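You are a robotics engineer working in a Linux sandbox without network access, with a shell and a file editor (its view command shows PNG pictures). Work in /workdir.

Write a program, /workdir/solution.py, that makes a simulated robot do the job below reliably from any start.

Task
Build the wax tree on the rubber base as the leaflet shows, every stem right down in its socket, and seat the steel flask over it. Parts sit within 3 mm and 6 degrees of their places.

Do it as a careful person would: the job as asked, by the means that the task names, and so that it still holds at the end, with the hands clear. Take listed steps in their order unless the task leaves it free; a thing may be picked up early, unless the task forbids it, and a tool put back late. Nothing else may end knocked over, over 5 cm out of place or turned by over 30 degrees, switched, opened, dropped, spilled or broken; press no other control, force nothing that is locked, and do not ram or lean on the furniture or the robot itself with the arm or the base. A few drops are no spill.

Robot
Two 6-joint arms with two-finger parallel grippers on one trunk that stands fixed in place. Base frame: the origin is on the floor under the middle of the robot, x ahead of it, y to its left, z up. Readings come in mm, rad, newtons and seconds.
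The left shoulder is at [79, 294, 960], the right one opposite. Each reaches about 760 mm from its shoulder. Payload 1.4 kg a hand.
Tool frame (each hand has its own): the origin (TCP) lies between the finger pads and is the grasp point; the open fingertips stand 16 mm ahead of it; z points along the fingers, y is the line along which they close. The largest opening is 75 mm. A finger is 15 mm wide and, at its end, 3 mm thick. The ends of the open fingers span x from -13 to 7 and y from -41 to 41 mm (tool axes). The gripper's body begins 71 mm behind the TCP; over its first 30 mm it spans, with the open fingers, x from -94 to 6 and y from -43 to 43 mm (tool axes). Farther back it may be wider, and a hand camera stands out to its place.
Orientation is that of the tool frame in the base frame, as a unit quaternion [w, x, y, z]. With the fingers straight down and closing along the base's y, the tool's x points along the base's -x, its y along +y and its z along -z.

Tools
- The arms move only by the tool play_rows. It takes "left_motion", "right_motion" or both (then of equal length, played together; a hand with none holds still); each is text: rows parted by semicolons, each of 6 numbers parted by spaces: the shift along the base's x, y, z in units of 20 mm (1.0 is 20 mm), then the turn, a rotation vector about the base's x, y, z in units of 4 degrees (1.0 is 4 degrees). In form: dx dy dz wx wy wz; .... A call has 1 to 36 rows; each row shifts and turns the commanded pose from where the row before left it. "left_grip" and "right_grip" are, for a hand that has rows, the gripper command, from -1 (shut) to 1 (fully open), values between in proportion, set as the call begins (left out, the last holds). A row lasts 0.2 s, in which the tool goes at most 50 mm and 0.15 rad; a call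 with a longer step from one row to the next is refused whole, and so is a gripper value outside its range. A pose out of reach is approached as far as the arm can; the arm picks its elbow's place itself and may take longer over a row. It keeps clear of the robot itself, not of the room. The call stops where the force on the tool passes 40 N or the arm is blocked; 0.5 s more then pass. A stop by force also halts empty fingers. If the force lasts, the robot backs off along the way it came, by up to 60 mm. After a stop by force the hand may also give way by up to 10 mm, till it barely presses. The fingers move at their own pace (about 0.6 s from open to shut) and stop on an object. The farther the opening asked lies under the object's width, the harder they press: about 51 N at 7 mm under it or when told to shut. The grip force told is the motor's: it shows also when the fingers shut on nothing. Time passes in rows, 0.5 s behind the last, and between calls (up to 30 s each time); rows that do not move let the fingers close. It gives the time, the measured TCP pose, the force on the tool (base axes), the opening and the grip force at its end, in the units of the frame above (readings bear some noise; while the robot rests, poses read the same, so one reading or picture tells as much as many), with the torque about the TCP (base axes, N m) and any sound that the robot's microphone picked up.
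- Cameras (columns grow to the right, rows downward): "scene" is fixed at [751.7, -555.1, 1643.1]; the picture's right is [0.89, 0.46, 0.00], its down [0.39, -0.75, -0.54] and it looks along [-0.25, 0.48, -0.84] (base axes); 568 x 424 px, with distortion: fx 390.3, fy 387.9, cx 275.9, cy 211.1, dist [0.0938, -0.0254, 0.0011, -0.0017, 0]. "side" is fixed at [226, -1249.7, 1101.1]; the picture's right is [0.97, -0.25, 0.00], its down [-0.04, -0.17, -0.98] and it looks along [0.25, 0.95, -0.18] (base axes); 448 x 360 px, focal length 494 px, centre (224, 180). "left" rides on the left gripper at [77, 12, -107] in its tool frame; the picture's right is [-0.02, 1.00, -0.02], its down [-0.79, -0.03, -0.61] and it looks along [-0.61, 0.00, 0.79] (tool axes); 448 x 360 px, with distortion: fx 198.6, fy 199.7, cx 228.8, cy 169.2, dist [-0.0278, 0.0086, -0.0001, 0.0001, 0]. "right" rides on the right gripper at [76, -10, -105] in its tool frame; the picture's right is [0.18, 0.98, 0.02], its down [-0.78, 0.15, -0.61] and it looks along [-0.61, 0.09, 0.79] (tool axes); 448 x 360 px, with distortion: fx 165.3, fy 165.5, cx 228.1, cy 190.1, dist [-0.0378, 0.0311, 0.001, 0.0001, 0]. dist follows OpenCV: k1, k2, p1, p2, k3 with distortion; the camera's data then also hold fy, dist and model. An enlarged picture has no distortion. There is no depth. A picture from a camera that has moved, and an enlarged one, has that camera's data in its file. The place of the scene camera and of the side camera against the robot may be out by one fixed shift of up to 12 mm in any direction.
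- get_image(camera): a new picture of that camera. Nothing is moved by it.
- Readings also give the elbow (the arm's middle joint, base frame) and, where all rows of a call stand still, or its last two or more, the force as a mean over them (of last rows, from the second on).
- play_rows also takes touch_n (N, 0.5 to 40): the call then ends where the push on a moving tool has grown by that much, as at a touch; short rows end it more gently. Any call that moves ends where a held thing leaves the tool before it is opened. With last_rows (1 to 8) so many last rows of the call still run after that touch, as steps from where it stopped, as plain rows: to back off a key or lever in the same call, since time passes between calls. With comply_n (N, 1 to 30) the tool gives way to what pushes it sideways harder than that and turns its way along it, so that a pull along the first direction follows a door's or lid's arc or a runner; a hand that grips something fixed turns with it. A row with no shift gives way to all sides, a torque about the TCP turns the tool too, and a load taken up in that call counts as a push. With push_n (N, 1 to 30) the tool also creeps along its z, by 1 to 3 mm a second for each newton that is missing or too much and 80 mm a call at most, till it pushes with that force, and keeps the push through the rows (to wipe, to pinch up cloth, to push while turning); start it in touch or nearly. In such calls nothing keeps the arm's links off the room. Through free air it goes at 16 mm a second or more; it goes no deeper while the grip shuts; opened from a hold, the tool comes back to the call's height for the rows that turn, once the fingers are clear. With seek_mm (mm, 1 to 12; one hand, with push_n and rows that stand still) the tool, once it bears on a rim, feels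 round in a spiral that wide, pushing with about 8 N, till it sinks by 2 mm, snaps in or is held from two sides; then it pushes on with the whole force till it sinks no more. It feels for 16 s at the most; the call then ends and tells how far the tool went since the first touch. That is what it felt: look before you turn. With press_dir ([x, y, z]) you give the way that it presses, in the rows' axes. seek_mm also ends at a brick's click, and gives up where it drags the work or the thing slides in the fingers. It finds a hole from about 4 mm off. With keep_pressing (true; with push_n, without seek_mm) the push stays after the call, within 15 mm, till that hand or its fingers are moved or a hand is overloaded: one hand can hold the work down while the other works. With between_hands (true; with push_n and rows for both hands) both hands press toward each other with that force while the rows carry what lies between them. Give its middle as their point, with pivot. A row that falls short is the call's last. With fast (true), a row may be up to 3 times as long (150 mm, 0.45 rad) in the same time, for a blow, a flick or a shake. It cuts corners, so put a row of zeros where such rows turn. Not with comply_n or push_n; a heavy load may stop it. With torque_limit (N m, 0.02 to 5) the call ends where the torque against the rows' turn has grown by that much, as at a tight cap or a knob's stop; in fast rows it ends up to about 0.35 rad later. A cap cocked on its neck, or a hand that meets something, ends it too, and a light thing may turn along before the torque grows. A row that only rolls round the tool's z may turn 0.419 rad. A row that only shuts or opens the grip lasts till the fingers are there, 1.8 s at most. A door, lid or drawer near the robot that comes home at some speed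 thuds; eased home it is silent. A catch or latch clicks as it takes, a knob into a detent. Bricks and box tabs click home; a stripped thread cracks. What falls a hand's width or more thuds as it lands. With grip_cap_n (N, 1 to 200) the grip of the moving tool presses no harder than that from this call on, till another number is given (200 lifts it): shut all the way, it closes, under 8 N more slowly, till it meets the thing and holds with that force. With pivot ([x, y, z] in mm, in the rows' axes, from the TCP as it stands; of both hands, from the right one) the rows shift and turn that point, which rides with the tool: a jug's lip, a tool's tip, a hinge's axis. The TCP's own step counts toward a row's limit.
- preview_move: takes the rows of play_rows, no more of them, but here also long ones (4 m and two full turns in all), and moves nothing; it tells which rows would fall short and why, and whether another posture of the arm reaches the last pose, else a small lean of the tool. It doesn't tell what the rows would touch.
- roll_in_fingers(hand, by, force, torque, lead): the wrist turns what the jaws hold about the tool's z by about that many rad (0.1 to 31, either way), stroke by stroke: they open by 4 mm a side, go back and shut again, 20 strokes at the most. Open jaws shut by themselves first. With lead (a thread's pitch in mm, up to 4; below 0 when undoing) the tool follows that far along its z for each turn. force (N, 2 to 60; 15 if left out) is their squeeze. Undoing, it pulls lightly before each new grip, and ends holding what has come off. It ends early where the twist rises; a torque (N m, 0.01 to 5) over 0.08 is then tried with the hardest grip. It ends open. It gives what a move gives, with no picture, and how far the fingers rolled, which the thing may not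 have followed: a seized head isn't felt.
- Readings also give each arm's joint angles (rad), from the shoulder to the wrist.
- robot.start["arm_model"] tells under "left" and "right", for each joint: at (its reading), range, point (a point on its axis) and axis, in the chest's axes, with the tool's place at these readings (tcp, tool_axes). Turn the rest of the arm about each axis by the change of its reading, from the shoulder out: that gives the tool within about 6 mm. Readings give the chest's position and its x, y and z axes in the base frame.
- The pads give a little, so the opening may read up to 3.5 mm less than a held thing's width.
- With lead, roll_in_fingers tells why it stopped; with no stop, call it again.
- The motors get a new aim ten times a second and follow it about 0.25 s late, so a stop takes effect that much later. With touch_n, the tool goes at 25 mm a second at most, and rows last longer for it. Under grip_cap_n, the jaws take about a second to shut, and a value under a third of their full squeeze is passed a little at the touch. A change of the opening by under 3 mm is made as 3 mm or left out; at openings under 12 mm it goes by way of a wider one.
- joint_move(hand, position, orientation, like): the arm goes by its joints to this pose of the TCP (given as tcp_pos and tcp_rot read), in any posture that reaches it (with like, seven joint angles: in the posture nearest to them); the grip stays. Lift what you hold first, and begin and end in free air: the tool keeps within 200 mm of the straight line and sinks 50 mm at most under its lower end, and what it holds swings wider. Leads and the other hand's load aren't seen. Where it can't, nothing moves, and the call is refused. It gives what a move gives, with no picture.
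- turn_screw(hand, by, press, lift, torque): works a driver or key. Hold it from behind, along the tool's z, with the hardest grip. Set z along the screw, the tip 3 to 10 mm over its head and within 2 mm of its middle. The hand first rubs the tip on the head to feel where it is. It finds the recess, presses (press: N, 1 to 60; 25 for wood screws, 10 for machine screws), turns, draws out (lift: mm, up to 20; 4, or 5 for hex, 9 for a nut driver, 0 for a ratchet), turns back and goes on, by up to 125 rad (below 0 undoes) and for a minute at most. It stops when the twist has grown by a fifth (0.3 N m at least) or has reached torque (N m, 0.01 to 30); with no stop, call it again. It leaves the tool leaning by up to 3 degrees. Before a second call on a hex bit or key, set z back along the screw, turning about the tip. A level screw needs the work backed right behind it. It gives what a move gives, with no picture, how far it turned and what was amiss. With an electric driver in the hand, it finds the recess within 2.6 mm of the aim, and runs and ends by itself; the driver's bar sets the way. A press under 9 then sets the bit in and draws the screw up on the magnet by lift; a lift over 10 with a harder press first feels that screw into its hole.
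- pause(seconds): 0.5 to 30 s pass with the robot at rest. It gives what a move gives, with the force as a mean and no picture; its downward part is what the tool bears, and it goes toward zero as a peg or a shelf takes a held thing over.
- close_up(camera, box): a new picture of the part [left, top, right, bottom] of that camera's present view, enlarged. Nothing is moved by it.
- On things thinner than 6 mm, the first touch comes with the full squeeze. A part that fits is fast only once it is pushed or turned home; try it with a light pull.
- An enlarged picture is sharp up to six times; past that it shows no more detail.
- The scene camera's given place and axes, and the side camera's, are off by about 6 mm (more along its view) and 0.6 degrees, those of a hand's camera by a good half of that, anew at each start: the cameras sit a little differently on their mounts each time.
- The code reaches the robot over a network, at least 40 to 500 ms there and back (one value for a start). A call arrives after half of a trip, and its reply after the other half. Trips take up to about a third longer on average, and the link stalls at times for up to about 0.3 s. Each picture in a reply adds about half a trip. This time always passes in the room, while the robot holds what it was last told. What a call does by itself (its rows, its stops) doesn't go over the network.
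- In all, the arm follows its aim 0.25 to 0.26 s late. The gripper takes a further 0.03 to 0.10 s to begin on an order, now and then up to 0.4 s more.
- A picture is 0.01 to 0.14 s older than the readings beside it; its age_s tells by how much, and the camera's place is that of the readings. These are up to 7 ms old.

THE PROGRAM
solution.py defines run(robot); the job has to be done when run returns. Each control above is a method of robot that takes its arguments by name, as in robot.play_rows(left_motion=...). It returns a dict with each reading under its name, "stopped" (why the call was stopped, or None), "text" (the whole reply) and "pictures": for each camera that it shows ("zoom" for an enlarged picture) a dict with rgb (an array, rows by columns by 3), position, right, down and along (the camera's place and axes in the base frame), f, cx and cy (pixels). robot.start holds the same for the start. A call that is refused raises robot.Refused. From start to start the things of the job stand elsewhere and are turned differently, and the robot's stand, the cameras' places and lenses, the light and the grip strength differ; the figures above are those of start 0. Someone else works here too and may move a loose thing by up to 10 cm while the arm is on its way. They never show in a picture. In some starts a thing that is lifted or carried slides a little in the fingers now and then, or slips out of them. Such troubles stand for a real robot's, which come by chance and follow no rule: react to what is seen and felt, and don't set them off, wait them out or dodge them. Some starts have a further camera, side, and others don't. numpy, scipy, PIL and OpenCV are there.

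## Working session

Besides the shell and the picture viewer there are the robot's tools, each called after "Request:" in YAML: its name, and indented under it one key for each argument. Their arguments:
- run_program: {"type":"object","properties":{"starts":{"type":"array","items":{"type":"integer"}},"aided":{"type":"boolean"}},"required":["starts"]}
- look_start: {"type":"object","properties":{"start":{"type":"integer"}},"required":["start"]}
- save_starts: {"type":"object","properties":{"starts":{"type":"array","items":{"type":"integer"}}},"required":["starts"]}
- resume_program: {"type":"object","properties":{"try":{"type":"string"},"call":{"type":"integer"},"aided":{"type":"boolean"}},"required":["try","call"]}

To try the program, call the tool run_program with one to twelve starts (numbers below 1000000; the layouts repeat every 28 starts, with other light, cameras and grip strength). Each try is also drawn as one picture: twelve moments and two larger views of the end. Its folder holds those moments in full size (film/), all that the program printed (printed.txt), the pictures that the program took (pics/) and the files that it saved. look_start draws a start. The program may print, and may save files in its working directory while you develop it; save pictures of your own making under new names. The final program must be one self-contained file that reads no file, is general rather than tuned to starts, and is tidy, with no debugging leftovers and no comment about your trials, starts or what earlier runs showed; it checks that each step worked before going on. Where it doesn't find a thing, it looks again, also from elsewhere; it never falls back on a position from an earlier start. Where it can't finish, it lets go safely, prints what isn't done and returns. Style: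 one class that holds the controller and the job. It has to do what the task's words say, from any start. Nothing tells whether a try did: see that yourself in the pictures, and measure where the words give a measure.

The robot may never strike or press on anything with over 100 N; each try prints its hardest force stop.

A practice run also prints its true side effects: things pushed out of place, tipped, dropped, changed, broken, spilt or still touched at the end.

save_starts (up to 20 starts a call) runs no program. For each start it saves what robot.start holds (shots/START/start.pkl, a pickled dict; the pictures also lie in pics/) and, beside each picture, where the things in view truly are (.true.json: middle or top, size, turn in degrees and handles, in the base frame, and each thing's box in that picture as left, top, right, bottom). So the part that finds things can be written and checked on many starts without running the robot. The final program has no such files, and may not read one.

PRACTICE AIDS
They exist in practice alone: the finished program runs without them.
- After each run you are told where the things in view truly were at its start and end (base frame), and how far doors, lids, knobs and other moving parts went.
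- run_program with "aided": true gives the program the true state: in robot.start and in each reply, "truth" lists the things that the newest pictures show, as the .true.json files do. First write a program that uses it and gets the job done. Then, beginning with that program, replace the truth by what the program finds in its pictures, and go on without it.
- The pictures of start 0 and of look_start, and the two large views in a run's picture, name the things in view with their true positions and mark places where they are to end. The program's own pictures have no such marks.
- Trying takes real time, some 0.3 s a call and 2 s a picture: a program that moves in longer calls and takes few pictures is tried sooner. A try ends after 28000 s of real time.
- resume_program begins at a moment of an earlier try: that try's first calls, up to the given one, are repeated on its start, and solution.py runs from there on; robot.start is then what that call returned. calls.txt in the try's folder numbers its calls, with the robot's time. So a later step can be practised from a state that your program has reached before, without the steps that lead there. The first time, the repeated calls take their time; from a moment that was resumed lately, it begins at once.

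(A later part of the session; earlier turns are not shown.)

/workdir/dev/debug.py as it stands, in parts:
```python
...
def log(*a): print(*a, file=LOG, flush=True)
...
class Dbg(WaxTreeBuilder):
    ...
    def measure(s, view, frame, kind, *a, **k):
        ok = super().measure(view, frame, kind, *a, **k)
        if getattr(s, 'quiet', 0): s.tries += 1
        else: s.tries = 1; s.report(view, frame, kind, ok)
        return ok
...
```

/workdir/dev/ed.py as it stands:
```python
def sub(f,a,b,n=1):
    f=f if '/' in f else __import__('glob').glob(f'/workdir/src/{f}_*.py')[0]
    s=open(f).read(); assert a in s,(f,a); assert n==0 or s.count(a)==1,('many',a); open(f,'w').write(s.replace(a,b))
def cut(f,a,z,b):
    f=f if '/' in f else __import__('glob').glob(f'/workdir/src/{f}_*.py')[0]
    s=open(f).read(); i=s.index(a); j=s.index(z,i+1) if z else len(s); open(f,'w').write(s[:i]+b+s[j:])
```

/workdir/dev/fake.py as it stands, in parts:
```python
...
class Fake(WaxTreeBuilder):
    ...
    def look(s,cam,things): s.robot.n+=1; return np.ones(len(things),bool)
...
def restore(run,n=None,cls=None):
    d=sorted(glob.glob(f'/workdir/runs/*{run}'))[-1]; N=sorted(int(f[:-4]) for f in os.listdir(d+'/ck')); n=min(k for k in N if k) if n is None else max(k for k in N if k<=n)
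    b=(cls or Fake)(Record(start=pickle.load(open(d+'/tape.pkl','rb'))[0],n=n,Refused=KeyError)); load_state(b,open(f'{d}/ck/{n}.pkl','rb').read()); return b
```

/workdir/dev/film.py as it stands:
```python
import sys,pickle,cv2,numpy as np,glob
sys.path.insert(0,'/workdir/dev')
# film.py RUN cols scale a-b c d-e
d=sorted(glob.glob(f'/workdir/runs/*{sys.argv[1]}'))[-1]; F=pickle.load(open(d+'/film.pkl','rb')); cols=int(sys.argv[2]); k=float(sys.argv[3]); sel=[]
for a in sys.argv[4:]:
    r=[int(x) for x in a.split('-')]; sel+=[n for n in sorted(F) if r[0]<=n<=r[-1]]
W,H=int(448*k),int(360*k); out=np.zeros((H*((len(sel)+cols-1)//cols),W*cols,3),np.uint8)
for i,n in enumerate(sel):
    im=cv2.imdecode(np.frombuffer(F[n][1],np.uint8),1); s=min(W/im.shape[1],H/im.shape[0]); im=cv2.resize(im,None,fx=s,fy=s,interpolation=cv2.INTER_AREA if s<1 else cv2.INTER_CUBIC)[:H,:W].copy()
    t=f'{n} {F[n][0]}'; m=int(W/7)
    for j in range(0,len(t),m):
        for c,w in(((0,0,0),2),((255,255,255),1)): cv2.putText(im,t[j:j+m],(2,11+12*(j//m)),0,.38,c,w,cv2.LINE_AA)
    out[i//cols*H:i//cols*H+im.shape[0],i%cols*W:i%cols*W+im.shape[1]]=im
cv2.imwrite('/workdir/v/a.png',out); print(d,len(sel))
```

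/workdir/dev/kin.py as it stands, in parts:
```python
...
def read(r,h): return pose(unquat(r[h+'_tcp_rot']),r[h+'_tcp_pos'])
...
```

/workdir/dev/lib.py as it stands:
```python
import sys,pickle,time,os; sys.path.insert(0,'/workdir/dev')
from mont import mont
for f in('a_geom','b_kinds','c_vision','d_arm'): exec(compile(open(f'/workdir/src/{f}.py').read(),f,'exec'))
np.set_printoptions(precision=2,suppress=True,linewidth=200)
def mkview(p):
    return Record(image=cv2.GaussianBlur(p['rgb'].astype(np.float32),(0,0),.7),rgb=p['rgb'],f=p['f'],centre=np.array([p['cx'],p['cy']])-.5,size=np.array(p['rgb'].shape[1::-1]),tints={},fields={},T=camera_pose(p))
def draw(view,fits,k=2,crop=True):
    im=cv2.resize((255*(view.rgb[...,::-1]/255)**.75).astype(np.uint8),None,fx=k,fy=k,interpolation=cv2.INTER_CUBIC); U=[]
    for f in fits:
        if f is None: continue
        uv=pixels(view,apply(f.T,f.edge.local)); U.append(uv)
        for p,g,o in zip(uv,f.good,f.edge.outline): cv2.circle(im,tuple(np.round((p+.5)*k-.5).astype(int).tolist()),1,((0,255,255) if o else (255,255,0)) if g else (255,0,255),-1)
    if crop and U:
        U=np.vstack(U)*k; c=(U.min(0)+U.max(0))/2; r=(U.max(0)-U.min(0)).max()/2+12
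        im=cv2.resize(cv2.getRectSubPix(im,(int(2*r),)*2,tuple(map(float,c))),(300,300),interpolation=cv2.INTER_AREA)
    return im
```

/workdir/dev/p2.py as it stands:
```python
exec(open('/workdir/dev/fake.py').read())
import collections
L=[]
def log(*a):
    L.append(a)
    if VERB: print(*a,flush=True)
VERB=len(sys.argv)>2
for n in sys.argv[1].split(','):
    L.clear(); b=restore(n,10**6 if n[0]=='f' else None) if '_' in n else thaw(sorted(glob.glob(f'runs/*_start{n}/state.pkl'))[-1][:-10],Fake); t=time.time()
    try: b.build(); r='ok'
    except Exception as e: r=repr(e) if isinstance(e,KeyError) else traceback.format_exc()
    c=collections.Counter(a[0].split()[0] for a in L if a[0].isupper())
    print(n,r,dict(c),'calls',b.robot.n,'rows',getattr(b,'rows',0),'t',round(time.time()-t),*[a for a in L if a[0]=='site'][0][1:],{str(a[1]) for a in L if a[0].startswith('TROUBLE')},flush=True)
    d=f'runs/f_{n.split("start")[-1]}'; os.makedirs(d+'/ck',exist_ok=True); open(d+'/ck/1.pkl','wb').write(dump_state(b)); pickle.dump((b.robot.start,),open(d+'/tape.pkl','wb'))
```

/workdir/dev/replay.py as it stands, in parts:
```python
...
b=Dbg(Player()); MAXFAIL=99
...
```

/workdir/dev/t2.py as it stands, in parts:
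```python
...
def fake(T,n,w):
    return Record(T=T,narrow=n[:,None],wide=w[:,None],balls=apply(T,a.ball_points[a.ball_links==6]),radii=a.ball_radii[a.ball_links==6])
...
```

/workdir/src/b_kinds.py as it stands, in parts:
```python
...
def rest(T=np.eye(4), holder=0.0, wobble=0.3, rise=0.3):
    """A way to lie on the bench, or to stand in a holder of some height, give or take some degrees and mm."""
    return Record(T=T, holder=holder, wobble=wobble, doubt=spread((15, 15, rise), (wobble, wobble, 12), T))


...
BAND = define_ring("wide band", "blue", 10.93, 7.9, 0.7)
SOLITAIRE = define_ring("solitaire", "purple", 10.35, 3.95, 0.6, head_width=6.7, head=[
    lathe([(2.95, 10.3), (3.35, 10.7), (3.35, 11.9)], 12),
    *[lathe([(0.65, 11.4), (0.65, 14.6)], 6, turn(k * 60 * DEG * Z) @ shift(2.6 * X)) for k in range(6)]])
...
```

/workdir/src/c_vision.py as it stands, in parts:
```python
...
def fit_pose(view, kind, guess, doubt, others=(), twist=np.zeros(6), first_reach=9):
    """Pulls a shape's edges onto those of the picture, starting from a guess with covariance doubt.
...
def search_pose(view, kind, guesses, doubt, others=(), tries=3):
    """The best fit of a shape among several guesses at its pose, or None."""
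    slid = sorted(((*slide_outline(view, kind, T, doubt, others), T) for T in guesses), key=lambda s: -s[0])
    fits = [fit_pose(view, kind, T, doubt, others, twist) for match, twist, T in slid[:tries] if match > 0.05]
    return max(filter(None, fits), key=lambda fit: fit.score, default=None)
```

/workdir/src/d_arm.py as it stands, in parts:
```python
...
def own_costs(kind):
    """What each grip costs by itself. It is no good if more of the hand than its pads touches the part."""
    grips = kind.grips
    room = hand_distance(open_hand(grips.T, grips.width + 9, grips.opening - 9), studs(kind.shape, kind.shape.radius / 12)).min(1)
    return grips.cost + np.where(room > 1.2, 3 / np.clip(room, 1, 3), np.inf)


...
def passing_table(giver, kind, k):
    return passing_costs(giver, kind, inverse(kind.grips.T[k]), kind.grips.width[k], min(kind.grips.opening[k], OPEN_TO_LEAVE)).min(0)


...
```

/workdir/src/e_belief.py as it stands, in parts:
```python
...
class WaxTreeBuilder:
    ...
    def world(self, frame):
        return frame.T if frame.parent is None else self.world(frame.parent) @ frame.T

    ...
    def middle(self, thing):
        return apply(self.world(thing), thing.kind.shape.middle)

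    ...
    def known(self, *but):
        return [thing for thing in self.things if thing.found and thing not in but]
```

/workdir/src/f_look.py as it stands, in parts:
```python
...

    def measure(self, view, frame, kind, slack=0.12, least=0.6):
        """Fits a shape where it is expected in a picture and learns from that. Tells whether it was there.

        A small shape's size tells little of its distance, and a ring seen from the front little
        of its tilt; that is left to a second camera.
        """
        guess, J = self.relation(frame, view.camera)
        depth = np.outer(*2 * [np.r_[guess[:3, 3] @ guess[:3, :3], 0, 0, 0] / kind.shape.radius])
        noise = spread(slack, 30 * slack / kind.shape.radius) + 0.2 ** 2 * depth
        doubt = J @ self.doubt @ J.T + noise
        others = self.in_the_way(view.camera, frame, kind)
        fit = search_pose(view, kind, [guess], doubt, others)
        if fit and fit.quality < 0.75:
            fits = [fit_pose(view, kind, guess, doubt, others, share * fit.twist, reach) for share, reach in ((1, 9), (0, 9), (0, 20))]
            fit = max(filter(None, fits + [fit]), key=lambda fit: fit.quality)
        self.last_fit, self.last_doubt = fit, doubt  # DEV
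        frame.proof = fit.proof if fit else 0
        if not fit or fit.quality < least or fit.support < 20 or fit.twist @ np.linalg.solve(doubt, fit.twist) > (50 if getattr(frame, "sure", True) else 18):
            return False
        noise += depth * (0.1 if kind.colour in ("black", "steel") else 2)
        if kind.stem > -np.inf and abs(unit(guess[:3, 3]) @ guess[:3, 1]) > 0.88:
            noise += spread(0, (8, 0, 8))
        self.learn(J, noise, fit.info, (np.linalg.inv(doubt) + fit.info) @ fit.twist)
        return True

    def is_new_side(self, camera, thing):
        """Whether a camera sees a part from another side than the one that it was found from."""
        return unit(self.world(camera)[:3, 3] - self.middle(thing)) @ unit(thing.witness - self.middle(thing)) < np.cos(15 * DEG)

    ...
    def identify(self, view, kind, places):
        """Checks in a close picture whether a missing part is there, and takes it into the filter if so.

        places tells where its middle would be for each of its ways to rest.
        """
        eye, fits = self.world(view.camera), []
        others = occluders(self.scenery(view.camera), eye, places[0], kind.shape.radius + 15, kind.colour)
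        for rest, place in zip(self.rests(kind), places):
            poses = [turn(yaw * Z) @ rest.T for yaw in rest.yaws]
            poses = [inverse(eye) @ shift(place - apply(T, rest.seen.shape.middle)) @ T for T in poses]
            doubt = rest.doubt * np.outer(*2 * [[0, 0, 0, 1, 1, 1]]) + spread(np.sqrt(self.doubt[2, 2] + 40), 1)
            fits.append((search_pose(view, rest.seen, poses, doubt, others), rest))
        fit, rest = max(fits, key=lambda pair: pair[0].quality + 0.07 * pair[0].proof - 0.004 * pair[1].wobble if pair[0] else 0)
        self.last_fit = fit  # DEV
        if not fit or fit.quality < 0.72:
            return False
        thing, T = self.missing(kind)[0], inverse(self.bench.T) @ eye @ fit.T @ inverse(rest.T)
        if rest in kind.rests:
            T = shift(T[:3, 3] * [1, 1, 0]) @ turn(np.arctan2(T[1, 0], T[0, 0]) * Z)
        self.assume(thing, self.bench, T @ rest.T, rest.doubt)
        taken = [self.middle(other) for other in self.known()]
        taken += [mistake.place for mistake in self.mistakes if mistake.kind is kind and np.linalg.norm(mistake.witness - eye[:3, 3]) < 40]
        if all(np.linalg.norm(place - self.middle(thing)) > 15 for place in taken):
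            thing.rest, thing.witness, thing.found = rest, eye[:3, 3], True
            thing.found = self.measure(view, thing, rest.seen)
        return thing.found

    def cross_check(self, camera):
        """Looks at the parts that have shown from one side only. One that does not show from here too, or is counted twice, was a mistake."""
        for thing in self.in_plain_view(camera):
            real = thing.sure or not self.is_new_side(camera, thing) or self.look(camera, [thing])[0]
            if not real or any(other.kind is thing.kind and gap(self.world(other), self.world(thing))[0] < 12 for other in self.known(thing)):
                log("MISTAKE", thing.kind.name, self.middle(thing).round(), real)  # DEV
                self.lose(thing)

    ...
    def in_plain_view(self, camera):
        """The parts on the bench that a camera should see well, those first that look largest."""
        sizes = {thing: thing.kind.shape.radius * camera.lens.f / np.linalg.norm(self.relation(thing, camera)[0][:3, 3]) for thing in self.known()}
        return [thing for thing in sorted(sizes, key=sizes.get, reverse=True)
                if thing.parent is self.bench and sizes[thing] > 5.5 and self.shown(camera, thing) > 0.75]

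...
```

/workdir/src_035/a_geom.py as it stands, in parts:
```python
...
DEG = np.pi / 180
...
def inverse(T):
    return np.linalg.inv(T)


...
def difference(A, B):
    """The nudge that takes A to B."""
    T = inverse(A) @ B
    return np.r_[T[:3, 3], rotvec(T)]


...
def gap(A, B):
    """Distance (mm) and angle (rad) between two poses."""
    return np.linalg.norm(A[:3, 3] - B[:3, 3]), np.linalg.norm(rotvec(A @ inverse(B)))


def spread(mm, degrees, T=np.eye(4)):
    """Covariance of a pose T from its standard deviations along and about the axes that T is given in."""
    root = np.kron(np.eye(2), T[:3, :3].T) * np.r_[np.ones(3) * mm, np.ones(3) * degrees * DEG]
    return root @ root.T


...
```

```bash
cd /workdir && export OMP_NUM_THREADS=1 OPENBLAS_NUM_THREADS=1 && sed -n 3,47p runs/035_start49/log.txt | cut -c1-120 | grep -i "sol"; sed -n 3,47p runs/035_start45/log.txt | cut -c1-120 | grep -i "sol\|wide"; cat src/c_vision.py
```

```text
    [13] identify scene solitaire [317. 369. 735.] 0.91 True
    [14] identify scene solitaire [325. 355. 735.] 0.86 False
    [15] identify scene solitaire [384. 347. 735.] 0.92 True
    [16] identify scene solitaire [388. 328. 735.] 0.9 False
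    [17] identify scene solitaire [351. 278. 735.] 0.89 True
    [18] identify scene solitaire [402. 296. 735.] 0.92 True
    [11] identify scene wide band [289. 343. 744.] 0.55 False
    [12] identify scene wide band [539. 232. 744.] 0.94 True
    [13] identify scene wide band [539. 196. 744.] 0.91 True
    [14] identify scene wide band [487. 196. 744.] 0.9 True
    [15] identify scene wide band [537. 176. 744.] 0.91 False
    [16] identify scene wide band [481. 178. 744.] 0.95 False
    [17] identify scene wide band [485. 144. 744.] 0.97 True
    [18] identify scene solitaire [485. 237. 743.] 0.82 True
    [19] identify scene solitaire [539. 153. 743.] 0.85 True
    [20] identify scene solitaire [538. 133. 743.] 0.87 False
    [21] identify scene solitaire [542. 107. 743.] 0.89 True
    [22] identify scene solitaire [484.  98. 743.] 0.84 True
      [33] left solita q0.84 n163 s0/0 m4 [ 25.8  -8.3 -22.6   0.2  -3.4   2.5]
# ---------------------------------------------------------------- finding a shape's pose in a picture

GLARE = 0.25  # pixels by which a bright background eats into an outline


def lens_of(picture):
    return Record(f=picture["f"], centre=np.array([picture["cx"], picture["cy"]]) - 0.5,
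                  size=np.array(picture["rgb"].shape[1::-1]))


def view_of(picture, camera, scale=1):
    view = lens_of(picture)
    view.f, view.centre, view.size = scale * view.f, scale * (view.centre + 0.5) - 0.5, scale * view.size
    view.image = cv2.GaussianBlur(cv2.resize(picture["rgb"], tuple(view.size)).astype(np.float32), (0, 0), 0.7)
    view.camera, view.tints, view.fields = camera, {}, {}
    view.rgb = cv2.resize(picture["rgb"], tuple(view.size))  # DEV
    return view


def tint(view, colour):
    """How much each pixel looks like a wax colour: above 0 where it does."""
    if colour not in view.tints:
        r, g, b = np.moveaxis(np.log(view.image + 12), 2, 0)
        view.tints[colour] = {"red": lambda: np.minimum(r - g - 0.3, r - g - 0.8 * np.abs(g - b - 0.03) - 0.24),
                              "green": lambda: np.minimum(g - r - 0.3, 2 * (g - b)),
                              "blue": lambda: np.minimum(np.minimum(b - g - 0.12, b - r - 0.35), 2 * (g - r)),
                              "purple": lambda: np.minimum(b - g - 0.15, 2 * (r - g))}[colour]()
    return view.tints[colour]


def pixels(view, points):
    """Where points, given in the camera's frame, show in the picture."""
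    return view.f * points[..., :2] / np.maximum(points[..., 2:], 1.0) + view.centre


def in_view(view, points, border=0.0):
    uv = pixels(view, points) / view.size
    return (points[..., 2] > 30) & ((uv > border) & (uv < 1 - border)).all(-1)


def shows_colour(view, colour, points):
    column, row = np.clip(np.rint(pixels(view, points)), 0, view.size - 1).astype(int).T
    return tint(view, colour)[row, column] > -0.05


def rays(view, uv):
    xy = (np.atleast_2d(uv) - view.centre) / view.f
    return np.c_[xy, np.ones(len(xy))]


def first_hits(triangles, directions):
    """For each ray from the origin, one over how far along it the first triangle is met; 0 for none."""
    planes = np.cross(np.roll(triangles, -1, 1), np.roll(triangles, -2, 1))
    volume = np.sum(planes[:, 0] * triangles[:, 0], axis=1)
    facing = volume < -1e-6
    a, b, c = np.moveaxis(planes[facing] / volume[facing, None, None], 1, 0).astype(np.float32) @ directions.T.astype(np.float32)
    return np.where((a >= 0) & (b >= 0) & (c >= 0), a + b + c, 0).max(0, initial=0)


def nearness(triangles, directions):
    """For each ray of a camera the inverse depth of the first triangle that it meets, 0 for none."""
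    ahead = triangles[..., 2].min(1) > 1
    flat = triangles[..., :2] / np.maximum(triangles[..., 2:], 1)
    beside = ((flat.min(1) > directions[:, :2].max(0)) | (flat.max(1) < directions[:, :2].min(0))).any(1)
    return first_hits(triangles[~(ahead & beside)], directions)


def visible_share(points, eyes, scenery):
    """For each of many eyes, the share of some points that the scenery does not hide."""
    triangles = np.vstack([apply(item.T, item.shape.points)[item.shape.faces] for item in scenery])
    return np.mean([first_hits(triangles - point, eyes - point) < 1 for point in points], axis=0)


def nearest_few(points, focus):
    return points[np.argsort(np.linalg.norm(points - focus, axis=1))[np.arange(9) ** 2]]


def occluders(scenery, eye, middle, radius, colour=None):
    """Triangles, in the frame of a camera at eye, of what shows near a ball; and whether they have this colour."""
    back = inverse(eye)
    centres = apply(back, [middle] + [item.middle for item in scenery])
    cones = np.arcsin(np.minimum(np.array([radius] + [item.radius for item in scenery]) / np.linalg.norm(centres, axis=1), 1))
    near = np.arccos(np.clip(unit(centres) @ unit(centres[0]), -1, 1)) < cones + cones[0]
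    return [(apply(back @ item.T, item.shape.points)[item.shape.faces], item.colour == colour)
            for item in itertools.compress(scenery, near[1:])]


def prop(shape, T, colour="", owner=None):
    """An item of scenery: something that may hide a thing."""
    return Record(shape=shape, T=T, colour=colour, owner=owner, middle=apply(T, shape.middle),
                  radius=shape.radius * np.linalg.norm(T[:3, 0]))


def contour(view, shape, T, others=(), creases=True, step=3.0):
    """Points along the visible edges of a shape at pose T in the camera's frame.

    others lists (triangles, has the same colour) of what else is in view. Points of the outline,
    where the colour ends, are told from those on inner edges; their normals point outwards.
    A face that is seen at a glancing angle mirrors the room, so its colour can't be counted on.
    """
    points = apply(T, shape.points)
    facing = -np.sum((shape.normals @ T[:3, :3].T) * unit(points[shape.faces[:, 0]]), axis=1)
    left, right = facing[shape.edges[:, 2:]].T > 0
    mirrors = (facing > 0) & (facing < 0.4)
    glancing = mirrors[shape.edges[:, 2:]].any(1) & shape.sharp
    chosen = ((left != right) | (left & shape.sharp & (creases | glancing))) & (points[shape.edges[:, :2], 2].min(1) > 20)
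    ends = np.where(left[chosen, None], shape.edges[chosen, :2], shape.edges[chosen, 1::-1])
    along = np.diff(pixels(view, points[ends]), axis=1)[:, 0]
    length = np.linalg.norm(along, axis=1)
    total = np.cumsum(length)
    marks = np.arange(step / 2, length.sum() - 1e-6, max(min(step, length.sum() / 120), 1.2, length.sum() / 900))
    index = np.searchsorted(total, marks)
    share = ((total[index] - marks) / length[index])[:, None]
    ends, glancing = ends[index], glancing[chosen][index]
    local = share * shape.points[ends[:, 0]] + (1 - share) * shape.points[ends[:, 1]]
    normal = unit(along[index][:, ::-1] * [-1, 1])
    seen = apply(T, local)
    uv = pixels(view, seen)
    keep = ((uv > 3) & (uv < view.size - 4)).all(1)
    outline = np.zeros(len(uv), bool)
    if keep.any():
        probes = rays(view, np.vstack([uv[keep] + k * normal[keep] for k in (0.3, 2.5, -2.5)]))
        limit = 1 / (seen[keep, 2] - 0.6)
        own = nearness(points[shape.faces], probes[:2 * keep.sum()]).reshape(2, -1)
        visible, free = own[0] < limit, own[1] == 0
        for triangles, alike in others:
            near = nearness(triangles, probes).reshape(3, -1)
            visible &= near.max(0) < limit
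            free &= (near[1] == 0) | (not alike)
        outline[keep] = free
        glancing[keep] |= free & (nearness(points[shape.faces[mirrors & (facing < 0.3)]], probes[2 * keep.sum():]) > 0)
        keep[keep] = visible & (free | creases | glancing[keep])
    return Record(local=local[keep], uv=uv[keep], normal=normal[keep], outline=outline[keep], glancing=glancing[keep],
                  ends=ends[keep], share=share[keep],  # DEV
                  )


def image_motion(view, T, local):
    """How the pixels of a shape's points move with a nudge of its pose: (points, 2, 6)."""
    seen = apply(T, local)
    lens = np.zeros((len(seen), 2, 3))
    lens[:, 0, 0] = lens[:, 1, 1] = 1
    lens[:, :, 2] = -seen[:, :2] / seen[:, 2:]
    sliding = (lens * (view.f / seen[:, 2, None, None])) @ T[:3, :3]
    return np.concatenate([sliding, np.cross(local[:, None], sliding)], axis=2)


def find_edges(view, colour, edge, reach):
    """For each contour point: how far along its normal the picture has that edge, and whether it has one."""
    steps = np.arange(-reach - 3, reach + 3.1, 0.5)
    grid = (edge.uv[:, None] + steps[:, None] * edge.normal[:, None]).astype(np.float32)

    def sample(image):
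        return cv2.remap(image, grid, None, cv2.INTER_CUBIC, borderMode=cv2.BORDER_REPLICATE)

    colours = sample(view.image)
    change = (colours[:, 7:-3] - colours[:, 3:-7]) / (colours[:, 5:-5].mean(2, keepdims=True) + 25)
    strength = np.linalg.norm(change, axis=2)
    worth = np.minimum(strength / 0.25, 1) * (strength > 0.05)
    if colour == "black":
        worth[edge.outline] *= (change[edge.outline].sum(2) > 0.2) * np.minimum(colours[edge.outline, 10:].mean(2) / 140, 1) ** 2
    elif colour != "steel":
        wax = sample(tint(view, colour))
        inside, outside = wax[:, :-10], wax[:, 10:]
        ends_here = (inside - outside > 0.06) & (outside < 0.05) & (inside + 0.6 * np.maximum(inside - outside - 0.1, 0) > -0.3)
        may_end = (outside < 0.05) & (np.maximum.accumulate(inside, axis=1) > outside + 0.03)
        worth[edge.outline] *= np.where(edge.glancing[:, None], may_end, ends_here * np.minimum(inside - outside, 0.4))[edge.outline]
    before, here, after = strength[:, :-2], strength[:, 1:-1], strength[:, 2:]
    steps = steps[6:-6]
    worth = worth[:, 1:-1] * ((here >= before) & (here > after)) * np.exp(-0.5 * (steps / reach) ** 2)
    pick = np.arange(len(worth)), worth.argmax(1)
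    curve = np.minimum(before[pick] - 2 * here[pick] + after[pick], -1e-6)
    return steps[pick[1]] + np.clip(0.25 * (before[pick] - after[pick]) / curve, -0.3, 0.3), worth[pick] > 0


def fit_pose(view, kind, guess, doubt, others=(), twist=np.zeros(6), first_reach=9):
    """Pulls a shape's edges onto those of the picture, starting from a guess with covariance doubt.

    The fit's proof is 1 if a ring's stem shows where it should, and -1 if only the rest of the ring does.
    """
    state = np.r_[twist, 0.0]  # the last entry is how much the lens fattens the outline
    prior = np.zeros((7, 7))
    prior[:6, :6], prior[6, 6] = doubt, 0.25 ** 2
    for reach in [reach for reach in (20, 14, 9, 5, 3, 2, 1.5) if reach <= first_reach]:
        T = nudge(guess, state[:6])
        edge = contour(view, kind.shape, T, [(triangles * T[2, 3] / guess[2, 3], alike) for triangles, alike in others], reach <= 3 or kind.colour == "steel")
        if len(edge.uv) < 15:
            return None
        offset, found = find_edges(view, kind.colour, edge, reach)
        target = edge.uv + (offset + GLARE * edge.outline)[:, None] * edge.normal
        for width in (1.0, 0.6, 0.35, 0.3):
            T = nudge(guess, state[:6])
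            slope = np.c_[np.einsum("ni,nij->nj", edge.normal, image_motion(view, T, edge.local)), edge.outline]
            miss = np.sum((target - pixels(view, apply(T, edge.local))) * edge.normal, 1) - state[6] * edge.outline
            weight = found / (1 + (miss / (width * reach)) ** 2) ** 2 / max(1.0, reach / 3) ** 2
            weight *= np.where(edge.outline, 1.0, 0.5)
            info = slope.T @ (weight[:, None] * slope)
            state = prior @ np.linalg.solve(np.eye(7) + info @ prior, slope.T @ (weight * miss) + info @ state)
    good = found & (np.abs(miss) < 1.0)
    judged = edge.outline if edge.outline.sum() >= 15 and kind.colour != "steel" else np.ones_like(good)
    tip = judged & (edge.local[:, 2] < kind.stem)  # the stem alone tells how a ring is turned
    stem = found[tip] | shows_colour(view, kind.colour, apply(T, edge.local[tip] * Z)) if tip.any() else found[tip]
    body, stem_share = np.sum(good & judged & ~tip) / max(np.sum(judged & ~tip), 1), (stem.sum() + 3) / (len(stem) + 3)
    quality = min(good[judged].mean(), 0.3 + stem_share)
    proof = int(stem.sum() >= 6 and stem_share > 0.55) - int(len(stem) >= 12 and stem.mean() < 0.2 and body > 0.72)
    return Record(guess=guess, twist=state[:6], T=nudge(guess, state[:6]), support=good.sum(), quality=quality, proof=proof,
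                  score=quality + good.mean() + 0.15 * proof,
                  stem=stem,  # DEV
                  edge=edge, target=target, good=good, weight=weight, miss=miss, slope=slope, bias=state[6],  # DEV
                  info=info[:6, :6] - np.outer(info[6, :6], info[6, :6]) / (info[6, 6] + 1 / prior[6, 6]))


def plain_area(view, rows, columns, hue_weight):
    """Mask of the area without edges in which most of some pixels lie."""
    smooth = cv2.GaussianBlur(view.image, (0, 0), 2)
    shade = np.dstack([np.log(smooth + 15), cv2.GaussianBlur(np.log(smooth + 80) @ np.float32([-hue_weight, hue_weight, 0]), (0, 0), 2.5)])
    slopes = np.hypot(cv2.Sobel(shade, cv2.CV_32F, 1, 0), cv2.Sobel(shade, cv2.CV_32F, 0, 1)) / 8
    ridges = slopes[..., 3] * (slopes[..., 3] > 0.7 * cv2.dilate(slopes[..., 3], np.ones((7, 7))))
    slope = np.maximum(np.linalg.norm(slopes[..., :3], axis=2), ridges)
    areas = cv2.connectedComponents(cv2.erode((slope < 0.014).astype(np.uint8), np.ones((7, 7))), connectivity=4)[1]
    chosen = 1 + np.bincount(areas[rows, columns], minlength=2)[1:].argmax()
    return cv2.dilate((areas == chosen).astype(np.uint8), np.ones((13, 13)))


def edge_field(view, colour):
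    """The direction of the picture's outlines at half size; for steel, as the doubled angle."""
    if colour not in view.fields:
        plain = colour in ("black", "steel")
        image = np.log(view.image.mean(2) + 20) * -4 if plain else np.clip(4 * tint(view, colour), -0.6, 0.6)
        image = cv2.GaussianBlur(cv2.resize(image, None, fx=0.5, fy=0.5, interpolation=cv2.INTER_AREA), (0, 0), 0.7)
        field = -(cv2.Sobel(image, cv2.CV_32F, 1, 0) + 1j * cv2.Sobel(image, cv2.CV_32F, 0, 1))
        if colour == "steel":
            field = field ** 2 / (np.abs(field) + 1e-6)
        field /= np.abs(field) + 0.7
        view.fields[colour] = cv2.GaussianBlur(np.dstack([field.real, field.imag]).astype(np.float32), (0, 0), 1.0)
    return view.fields[colour]


def slide_outline(view, kind, guess, doubt, others=()):
    """Slides a shape's outline over the picture; gives the best match and the nudge that explains it."""
    edge = contour(view, kind.shape, guess, others, kind.colour == "steel", step=5.0)
    if len(edge.uv) < 10:
        return -1.0, np.zeros(6)
    motion = image_motion(view, guess, edge.local).mean(0)
    wander = motion @ doubt @ motion.T + 4 * np.eye(2)
    reach = int(min(2 * np.sqrt(wander.diagonal().max()), 130)) + 1
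    direction = edge.normal @ [1, 1j]
    direction = direction ** 2 if kind.colour == "steel" else direction * edge.outline / max(edge.outline.mean(), 0.1)
    cell = (edge.uv / 2).astype(int)
    low, high = cell.min(0), cell.max(0) + 1
    template = np.zeros((*(high - low)[::-1], 2), np.float32)
    np.add.at(template, tuple((cell - low).T[::-1]), np.c_[direction.real, direction.imag] / len(cell))
    field = np.pad(edge_field(view, kind.colour), ((reach, reach + 1), (reach, reach + 1), (0, 0)))
    match = cv2.matchTemplate(field[low[1]:high[1] + 2 * reach, low[0]:high[0] + 2 * reach], template, cv2.TM_CCORR)
    moves = 2.0 * np.dstack(np.meshgrid(*[np.arange(-reach, reach + 1)] * 2)).reshape(-1, 2)
    match = match.ravel() - 0.008 * np.sum(moves @ np.linalg.inv(wander) * moves, axis=1)
    return match.max(), doubt @ motion.T @ np.linalg.solve(wander, moves[match.argmax()])


def search_pose(view, kind, guesses, doubt, others=(), tries=3):
    """The best fit of a shape among several guesses at its pose, or None."""
    slid = sorted(((*slide_outline(view, kind, T, doubt, others), T) for T in guesses), key=lambda s: -s[0])
    fits = [fit_pose(view, kind, T, doubt, others, twist) for match, twist, T in slid[:tries] if match > 0.05]
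    return max(filter(None, fits), key=lambda fit: fit.score, default=None)
```

```bash
cd /workdir && export OMP_NUM_THREADS=1 OPENBLAS_NUM_THREADS=1 && cat dev/replay.py
```

```text
# replay.py RUN [ck,ck|all] [v]: runs the present src from checkpoints on the taped replies, till the calls differ
import sys,os,glob,pickle,cv2,re,numpy as np
sys.path.insert(0,'/workdir/dev'); from crop import picmap
D=sorted(glob.glob(f'/workdir/runs/*{sys.argv[1]}'))[-1]; out='/workdir/runs/r'+D.split('/')[-1][:3]+'_s'+D.split('start')[-1]+'r'; os.makedirs(out,exist_ok=True); os.chdir(out)
exec(compile(''.join(open(f).read() for f in sorted(glob.glob('/workdir/src/[a-y]_*.py'))+['/workdir/dev/debug.py']),'src','exec'))
ST,TAPE=pickle.load(open(D+'/tape.pkl','rb')); PICS=picmap(D); N=sorted(int(f[:-4]) for f in os.listdir(D+'/ck'))
class Off(Exception): pass
class Player:
    start=ST; Refused=KeyError; n=0
    def __getattr__(s,name):
        def call(**k):
            if s.n>=len(TAPE): raise Off
            nm,kk,r=TAPE[s.n]
            if nm!=name or k.get('camera')!=kk.get('camera') or set(k)!=set(kk): raise Off
            s.n+=1
            if isinstance(r,str): raise Off
            if name=='close_up': r={'pictures':{'zoom':r['pictures']['zoom']|{'rgb':cv2.imread(PICS[s.n])[...,::-1].copy()}}}
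            return r
        return call
b=Dbg(Player()); MAXFAIL=99
if len(sys.argv)>3: exec(open(sys.argv[3]).read())
for n in (N if sys.argv[2]=='all' else [max(k for k in N if k<=int(x)) for x in sys.argv[2].split(',')]):
    load_state(b,open(f'{D}/ck/{n}.pkl','rb').read()); b.robot.n=n; log(f'  ck [{n}]')
    try:
        if b.troubled: b.recover()
        b.next_step()
    except Off: log('TROUBLE off tape',b.robot.n)
    except RuntimeError as e: log(f'TROUBLE [{b.robot.n}]',e)
pickle.dump(b.film,open('film.pkl','wb')); print(out)
```

```bash
cd /workdir && export OMP_NUM_THREADS=1 OPENBLAS_NUM_THREADS=1 && cat > /tmp/h.py <<'E'
_m=b.measure
def m(view,frame,kind,*a,**k):
    P={t:b.middle(t) for t in b.known()}
    ok=_m(view,frame,kind,*a,**k)
    for t,p in P.items():
        if t.kind in (SOLITAIRE,BAND) and np.linalg.norm(b.middle(t)-p)>20: print(view.n,view.camera.name,getattr(getattr(frame,'kind',0),'name',''),t is frame,t.kind.name,p.round(),b.middle(t).round(),b.last_fit.twist[:3].round(),b.last_fit.quality)
    return ok
b.measure=m
E
for r in 49 45 44; do python3 dev/replay.py 035_start$r 0 /tmp/h.py; done
```

```text
9 scene wide band True wide band [373. 370. 757.] [377. 349. 757.] [22. -1. -2.] 0.9444444444444444
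/workdir/runs/r035_s49r
21 scene solitaire True solitaire [520.  80. 766.] [527. 104. 767.] [13. 21.  2.] 0.8899082568807339
/workdir/runs/r035_s45r
13 scene wide band True wide band [554. 149. 761.] [544. 127. 761.] [-33.   9.   4.] 0.8771929824561403
/workdir/runs/r035_s44r
```

```bash
cd /workdir && export OMP_NUM_THREADS=1 OPENBLAS_NUM_THREADS=1 && cat > /tmp/h.py <<'E'
_m=b.measure
def m(view,frame,kind,*a,**k):
    p=b.middle(frame) if hasattr(frame,'kind') else 0
    ok=_m(view,frame,kind,*a,**k)
    if getattr(frame,'kind',0) in (SOLITAIRE,) and view.n<30: print(view.n,view.camera.name,frame.kind.name,p.round(),b.middle(frame).round(),b.last_fit.twist[:3].round(),round(b.last_fit.quality,2),frame.rest.holder,ok)
    return ok
b.measure=m
E
for r in 49 45 44; do python3 dev/replay.py 035_start$r 0 /tmp/h.py; tail -1 runs/r035_s${r}r/log.txt; done; python3 dev/film.py 035_start49 3 1 13-18
```

```text
13 scene solitaire [327. 335. 759.] [328. 332. 758.] [-1. -1. -2.] 0.93 17.0 True
15 scene solitaire [392. 310. 759.] [392. 308. 758.] [ 1. -3.  1.] 0.92 17.0 True
17 scene solitaire [358. 249. 759.] [358. 249. 758.] [-0.  0. -1.] 0.86 17.0 True
/workdir/runs/r035_s49r
TROUBLE off tape 34
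17 scene solitaire [477. 198. 766.] [476. 196. 766.] [-2.  1. -3.] 0.78 17.0 True
18 scene solitaire [529. 110. 766.] [528. 108. 766.] [-2. -4.  1.] 0.91 17.0 True
20 scene solitaire [524.  91. 766.] [528. 106. 767.] [ 8. 13.  1.] 0.85 17.0 True
21 scene solitaire [520.  80. 766.] [527. 104. 767.] [13. 21.  2.] 0.89 17.0 True
/workdir/runs/r035_s45r
TROUBLE off tape 31
15 scene solitaire [547. 271. 763.] [545. 267. 763.] [ 1. -6.  0.] 0.88 17.0 True
17 scene solitaire [579. 211. 763.] [577. 206. 763.] [-2. -3. -2.] 0.81 17.0 True
19 scene solitaire [514. 190. 763.] [512. 186. 763.] [-2. -5.  0.] 0.75 17.0 True
20 scene solitaire [498. 152. 763.] [496. 146. 763.] [-4. -2. -2.] 0.87 17.0 True
/workdir/runs/r035_s44r
TROUBLE off tape 46
/workdir/runs/035_start49 6
```

View /workdir/v/a.png

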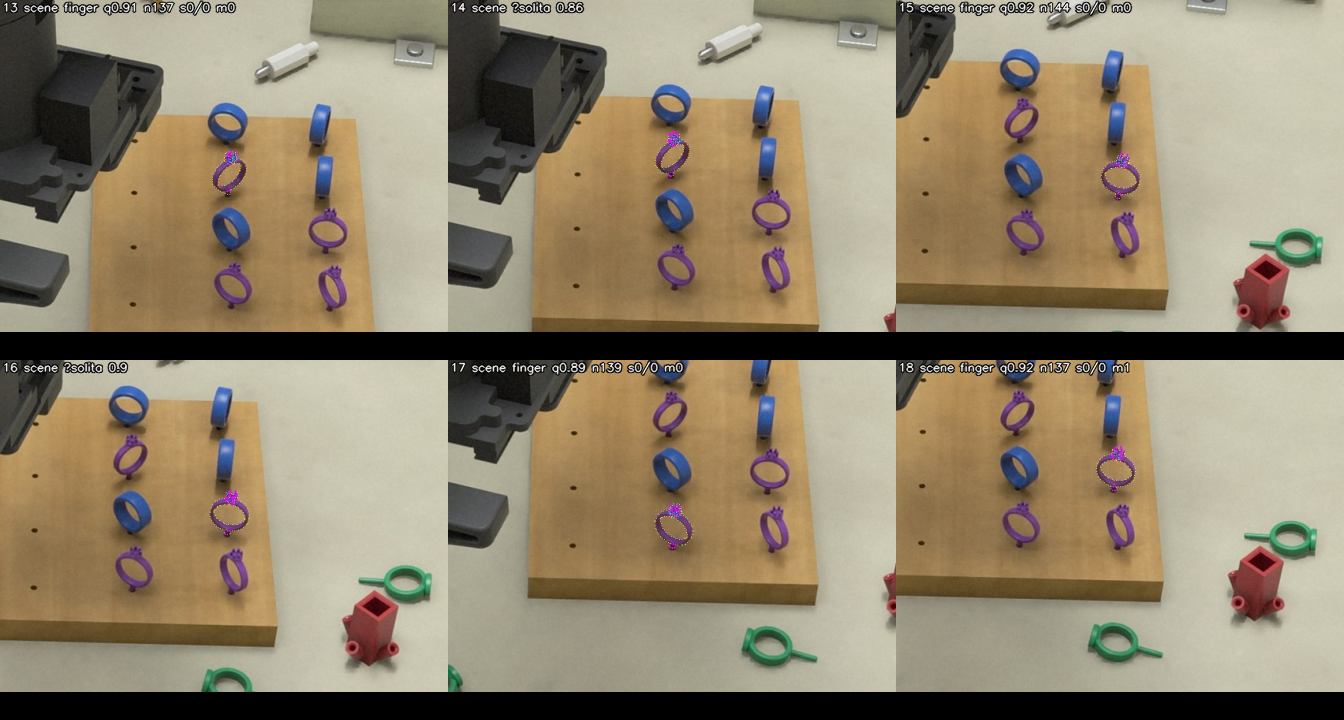

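```bash
cd /workdir && export OMP_NUM_THREADS=1 OPENBLAS_NUM_THREADS=1 && cat > /tmp/e.py <<'E'
exec(open('/workdir/dev/ed.py').read())
sub('f','''    def measure(self, view, frame, kind, slack=0.12, least=0.6):
        """Fits a shape where it is expected in a picture and learns from that. Tells whether it was there.''','''    def measure(self, view, frame, kind, slack=0.12, least=0.6, spotted=None):
        """Fits a shape where it is expected in a picture, or was spotted, and learns from that. Tells whether it was there.''')
sub('f',"        fit = search_pose(view, kind, [guess], doubt, others)\n","        fit = fit_pose(view, kind, guess, doubt, others, difference(guess, spotted.T)) if spotted else search_pose(view, kind, [guess], doubt, others)\n")
sub('f',"thing.found = self.measure(view, thing, rest.seen)","thing.found = self.measure(view, thing, rest.seen, spotted=fit)")
cut('f',"        for thing in self.in_plain_view(camera):\n            real =","                log(\"MISTAKE\"",'''        plain = self.in_plain_view(camera)
        for thing in [thing for thing in self.known() if thing.parent is self.bench]:
            real = thing.sure or thing not in plain or not self.is_new_side(camera, thing) or self.look(camera, [thing])[0]
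            if not real or any(other.kind is thing.kind and gap(self.world(other), self.world(thing))[0] < 12 for other in self.known(thing)):
''')
E
python3 /tmp/e.py; for r in 49 45 44; do python3 dev/replay.py 035_start$r 0 /tmp/h.py; done; python3 dev/why3.py f_50 1 | cut -c1-200
```

```text
13 scene solitaire [327. 335. 759.] [328. 332. 758.] [-1. -1. -2.] 0.92 17.0 True
15 scene solitaire [392. 310. 759.] [392. 308. 758.] [ 0. -3.  1.] 0.92 17.0 True
17 scene solitaire [358. 249. 758.] [358. 249. 758.] [ 0. -0.  0.] 0.89 17.0 True
18 scene solitaire [395. 293. 758.] [392. 307. 759.] [-1. 15.  0.] 0.88 17.0 True
/workdir/runs/r035_s49r
17 scene solitaire [477. 198. 766.] [476. 196. 766.] [-2.  1. -3.] 0.81 17.0 True
18 scene solitaire [529. 111. 766.] [528. 108. 766.] [-3. -4.  1.] 0.9 17.0 True
20 scene solitaire [524.  91. 766.] [528. 106. 767.] [ 8. 13.  2.] 0.87 17.0 True
21 scene solitaire [521.  80. 766.] [527. 104. 767.] [13. 21.  2.] 0.89 17.0 True
/workdir/runs/r035_s45r
15 scene solitaire [546. 270. 763.] [545. 266. 763.] [ 2. -5.  0.] 0.9 17.0 True
17 scene solitaire [578. 209. 763.] [577. 206. 763.] [-2. -3. -1.] 0.81 17.0 True
19 scene solitaire [507. 174. 763.] [497. 147. 762.] [-28. -13.  -1.] 0.9 17.0 True
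20 scene solitaire [506. 171. 763.] [512. 186. 763.] [ 8. 14.  1.] 0.77 17.0 True
/workdir/runs/r035_s44r
seat [469. -59. 826.] [-0.15 -0.56  0.82]
  left 70 best cost inf
    p 25 [-0.46 -0.61  1.01  0.78 -1.09  1.13] lw [0.19 0.17 0.21] room [-1. -1. -1.] bare [38. 53. 62.] trunk [181. 178. 181.] dip [0. 0. 0.] hub
    p 25 [-0.45 -0.61  1.01  0.8  -1.1   1.14] lw [0.19 0.17 0.2 ] room [-1.  2. -1.] bare [39. 54. 63.] trunk [181. 177. 181.] dip [0. 0. 0.] hub
  right 63 best cost 2.8
    p 25 [ 0.25 -1.02  1.85 -0.08  0.91 -0.64] lw [0.38 0.32 0.35] room [18. 27. 37.] bare [43. 58. 67.] trunk [185. 186. 186.] dip [0. 0. 0.] hub
    p 35 [ 0.31 -1.05  1.72  0.24  0.76 -0.73] lw [0.52 0.49 0.5 ] room [16. 45. 34.] bare [72. 92. 96.] trunk [186. 186. 186.] dip [0. 0. 0.] hub
seat [499. -41. 826.] [ 0.55 -0.15  0.82]
  left 48 best cost inf
    p 65 [-0.69 -0.54  0.61  1.1   0.18 -0.39] lw [0.46 0.51 0.06] room [-1. -1. 24.] bare [ 84. 116. 109.] trunk [174. 171. 155.] dip [0. 0. 0.] sprue
    p 55 [-0.71 -0.71  0.97  0.74  0.25 -0.37] lw [0.82 0.9  0.63] room [-1. -1. 23.] bare [ 85. 113. 109.] trunk [179. 160. 180.] dip [0. 0. 0.] sprue
  right 56 best cost 13.5
    p 75 [ 0.52 -0.53  0.57  1.34 -0.18  0.77] lw [0.42 0.33 0.06] room [12. 12. 34.] bare [ 83. 117. 107.] trunk [167. 164. 150.] dip [0. 0. 0.] sprue
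    p 75 [ 0.53 -0.56  0.61  1.33 -0.18  0.78] lw [0.45 0.35 0.16] room [ 7.  7. 29.] bare [ 85. 118. 109.] trunk [168. 165. 158.] dip [0. 0. 0.] sprue
```

```bash
cd /workdir && export OMP_NUM_THREADS=1 OPENBLAS_NUM_THREADS=1 && cat > /tmp/e.py <<'E'
exec(open('/workdir/dev/ed.py').read())
sub('f','''    def measure(self, view, frame, kind, slack=0.12, least=0.6, spotted=None):
        """Fits a shape where it is expected in a picture, or was spotted, and learns from that. Tells whether it was there.''','''    def measure(self, view, frame, kind, slack=0.12, least=0.6):
        """Fits a shape where it is expected in a picture and learns from that. Tells whether it was there.''')
sub('f',"        fit = fit_pose(view, kind, guess, doubt, others, difference(guess, spotted.T)) if spotted else search_pose(view, kind, [guess], doubt, others)\n","        fit = search_pose(view, kind, [guess], doubt, others)\n")
cut('f',"        if all(np.linalg.norm(place - self.middle(thing)) > 15 for place in taken):","        return thing.found",'''        thing.rest, thing.witness, thing.found = rest, eye[:3, 3], True
        thing.found = self.measure(view, thing, rest.seen) and all(np.linalg.norm(place - self.middle(thing)) > 15 for place in taken)
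''')
sub('f',"spread(np.sqrt(self.doubt[2, 2] + 40), 1)","spread(np.sqrt(self.doubt[2, 2] * (kind.shape.radius / 90) ** 2 + 40), 1)")
E
python3 /tmp/e.py; for r in 49 45 44; do python3 dev/replay.py 035_start$r 0 /tmp/h.py; done; python3 dev/p2.py 035_start50 v | grep -v "dock\|closed\|in hand" | head -48 | tail -26| cut -c1-200
```

```text
13 scene solitaire [328. 330. 759.] [329. 327. 759.] [-0. -1. -3.] 0.89 17.0 True
14 scene solitaire [330. 323. 759.] [329. 327. 759.] [ 3.  4. -1.] 0.87 17.0 True
15 scene solitaire [392. 307. 759.] [393. 303. 759.] [ 0. -4.  0.] 0.92 17.0 True
16 scene solitaire [394. 299. 759.] [393. 303. 759.] [-0.  4.  1.] 0.9 17.0 True
17 scene solitaire [359. 244. 759.] [359. 244. 759.] [-0.  0. -1.] 0.89 17.0 True
18 scene solitaire [407. 262. 759.] [408. 261. 759.] [-1.  1. -2.] 0.89 17.0 True
/workdir/runs/r035_s49r
18 scene solitaire [476. 197. 766.] [476. 195. 766.] [-3.  1. -3.] 0.75 17.0 True
19 scene solitaire [529. 111. 766.] [528. 107. 766.] [-3. -6.  2.] 0.89 17.0 True
20 scene solitaire [526. 101. 766.] [528. 106. 766.] [2. 4. 1.] 0.85 17.0 True
21 scene solitaire [523.  87. 766.] [527. 105. 767.] [ 8. 14.  2.] 0.9 17.0 True
22 scene solitaire [475.  62. 766.] [475.  61. 766.] [-2.  1. -2.] 0.83 17.0 True
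/workdir/runs/r035_s45r
15 scene solitaire [546. 269. 763.] [544. 264. 763.] [ 2. -7.  0.] 0.92 17.0 True
16 scene solitaire [540. 255. 763.] [544. 263. 763.] [-2.  7.  1.] 0.88 17.0 True
17 scene solitaire [578. 208. 763.] [575. 203. 763.] [-2. -4. -1.] 0.81 17.0 True
18 scene solitaire [573. 197. 763.] [575. 203. 763.] [ 6.  9. -3.] 0.81 17.0 True
19 scene solitaire [513. 187. 763.] [511. 182. 763.] [-3. -5. -0.] 0.76 17.0 True
20 scene solitaire [497. 148. 763.] [494. 142. 763.] [-4. -2. -1.] 0.94 17.0 True
/workdir/runs/r035_s44r
PICK signet ring [396. -72. 747.] right 3.0 [ 1.  -0.2 -0.2 25.2 -4.1 11.4] pitch 86
  direct inf passing 13.3
PASS 11.4 40 [ 433. -149.  916.] 10.8 [-0.2 -0.  -1.   5.  -0.  14. ]
  direct 1.8 passing inf
INSERT signet ring left [0.15 0.55 0.82]
costs [15. 15.] [15. 15.]
PICK signet ring [441.  37. 747.] left 3.0 [ 0.9 -0.  -0.3 24.7 -0.   8. ] pitch 76
  direct inf passing 12.8
PASS 11.4 29 [530.  89. 983.] 10.8 [-0.  0. -1. -0.  0. 15.]
  direct 1.5 passing inf
INSERT signet ring right [-0.15 -0.56  0.82]
costs [15.] [15.]
PICK signet ring [376.  90. 747.] right 3.0 [ 0.9 -0.  -0.3 24.7 -0.   8. ] pitch 75
  direct inf passing 12.9
PASS 11.3 31 [ 405.   86. 1041.] 10.8 [-0. -0. -1. -0. -0. 15.]
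  direct 1.4 passing inf
INSERT signet ring left [-0.55  0.15  0.82]
  tree signet ring 2.0 0.0 [ 0.  0. -2.  0.  0.  0.]
  tree signet ring 2.0 0.0 [-0. -0. -2. -0.  0. -0.]
  tree signet ring 2.0 0.0 [-0.  0. -2. -0.  0. -0.]
  tree signet ring 2.0 0.0 [ 0.2  0.  -2.3  0.  -0.   0. ]
costs [7. 7.] [7.]
PICK hub [ 489. -116.  760.] right 16.1 [-0.6  0.  -0.8 19.   0.  30.4] pitch 50
  direct 4.2 passing inf
INSERT hub right [-0. -0.  1.]
costs [4. 4. 4. 4.] [ 4.  4. 40. 40.]
```

```bash
cd /workdir && export OMP_NUM_THREADS=1 OPENBLAS_NUM_THREADS=1 && cat > /tmp/w3.py <<'E'
exec(open('/workdir/dev/fake.py').read())
b=restore('f_50',1); a=b.arms[0]
for k in (BAND,SOLITAIRE):
    g=k.grips; oc=own_costs(k); I=np.flatnonzero(np.isfinite(oc)&~g.rough); print(k.name,len(I)); t=time.time(); rows={}
    for i in I:
        Ti=inverse(g.T[i]); ang=round(np.arctan2(g.T[i,0,2],-g.T[i,2,2])/DEG)
        if ang%20 or abs(ang)>80: continue
        p=passing_table(a,k,i); rows.setdefault(tuple(Ti[[0,2],3].round().tolist()),[]).append((ang,int(np.isfinite(p[~g.rough]).sum()),round(min(99,p[~g.rough].min()))))
    for r,v in rows.items(): print(r,*[f'{a}:{n}/{c}' for a,n,c in sorted(v)])
    print(time.time()-t)
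E
python3 /tmp/w3.py
```

```text
wide band 252
(5.0, 14.0) -80:14/7 -60:15/7 -40:16/7 -20:15/7 0:15/7 20:15/7 40:14/7 60:10/7 80:10/7
(10.0, 11.0) -80:47/5 -60:50/5 -40:50/5 -20:50/5 0:50/5 20:50/5 40:49/5 60:39/5 80:33/5
(2.0, 13.0) -80:0/99 -60:0/99 -40:0/99 -20:0/99 0:0/99 20:0/99 40:0/99 80:0/99
(-0.0, 15.0) -80:18/8 -60:17/8 -40:17/8 -20:18/8 0:14/8 20:18/8 40:18/8 60:18/8 80:18/8
(4.0, 18.0) -80:49/4 -60:49/4 -40:48/4 -20:47/4 0:32/4 20:37/4 40:46/4 60:44/4 80:45/4
(-4.0, 18.0) -80:53/4 -60:46/4 -40:55/4 -20:50/4 0:45/4 20:56/4 40:58/4 60:59/4 80:59/4
(3.0, 21.0) -80:88/3 -60:82/3 -40:87/3 -20:80/3 0:50/3 20:72/3 40:87/3 60:79/3 80:85/3
(3.0, 13.0) 60:0/99
3.639829397201538
solitaire 183
(-4.0, 18.0) -40:55/4 -20:50/4 0:45/4 60:36/4 80:31/4
(3.0, 21.0) -80:55/3 -60:56/3 0:50/3 20:72/3 80:60/3
(10.0, 11.0) -80:21/5 -60:21/5 -40:26/5 -20:36/5 40:49/5 60:39/5 80:33/5
(5.0, 14.0) -80:6/7 -60:5/8 -40:10/7 20:15/7 40:14/7 60:10/7
(2.0, 13.0) -80:0/99 -60:0/99 0:0/99 20:0/99 40:0/99
(4.0, 18.0) -80:30/4 -60:34/4 20:37/4 40:46/4
(0.0, 15.0) -80:16/8 0:14/8 20:18/8
1.891871452331543
```

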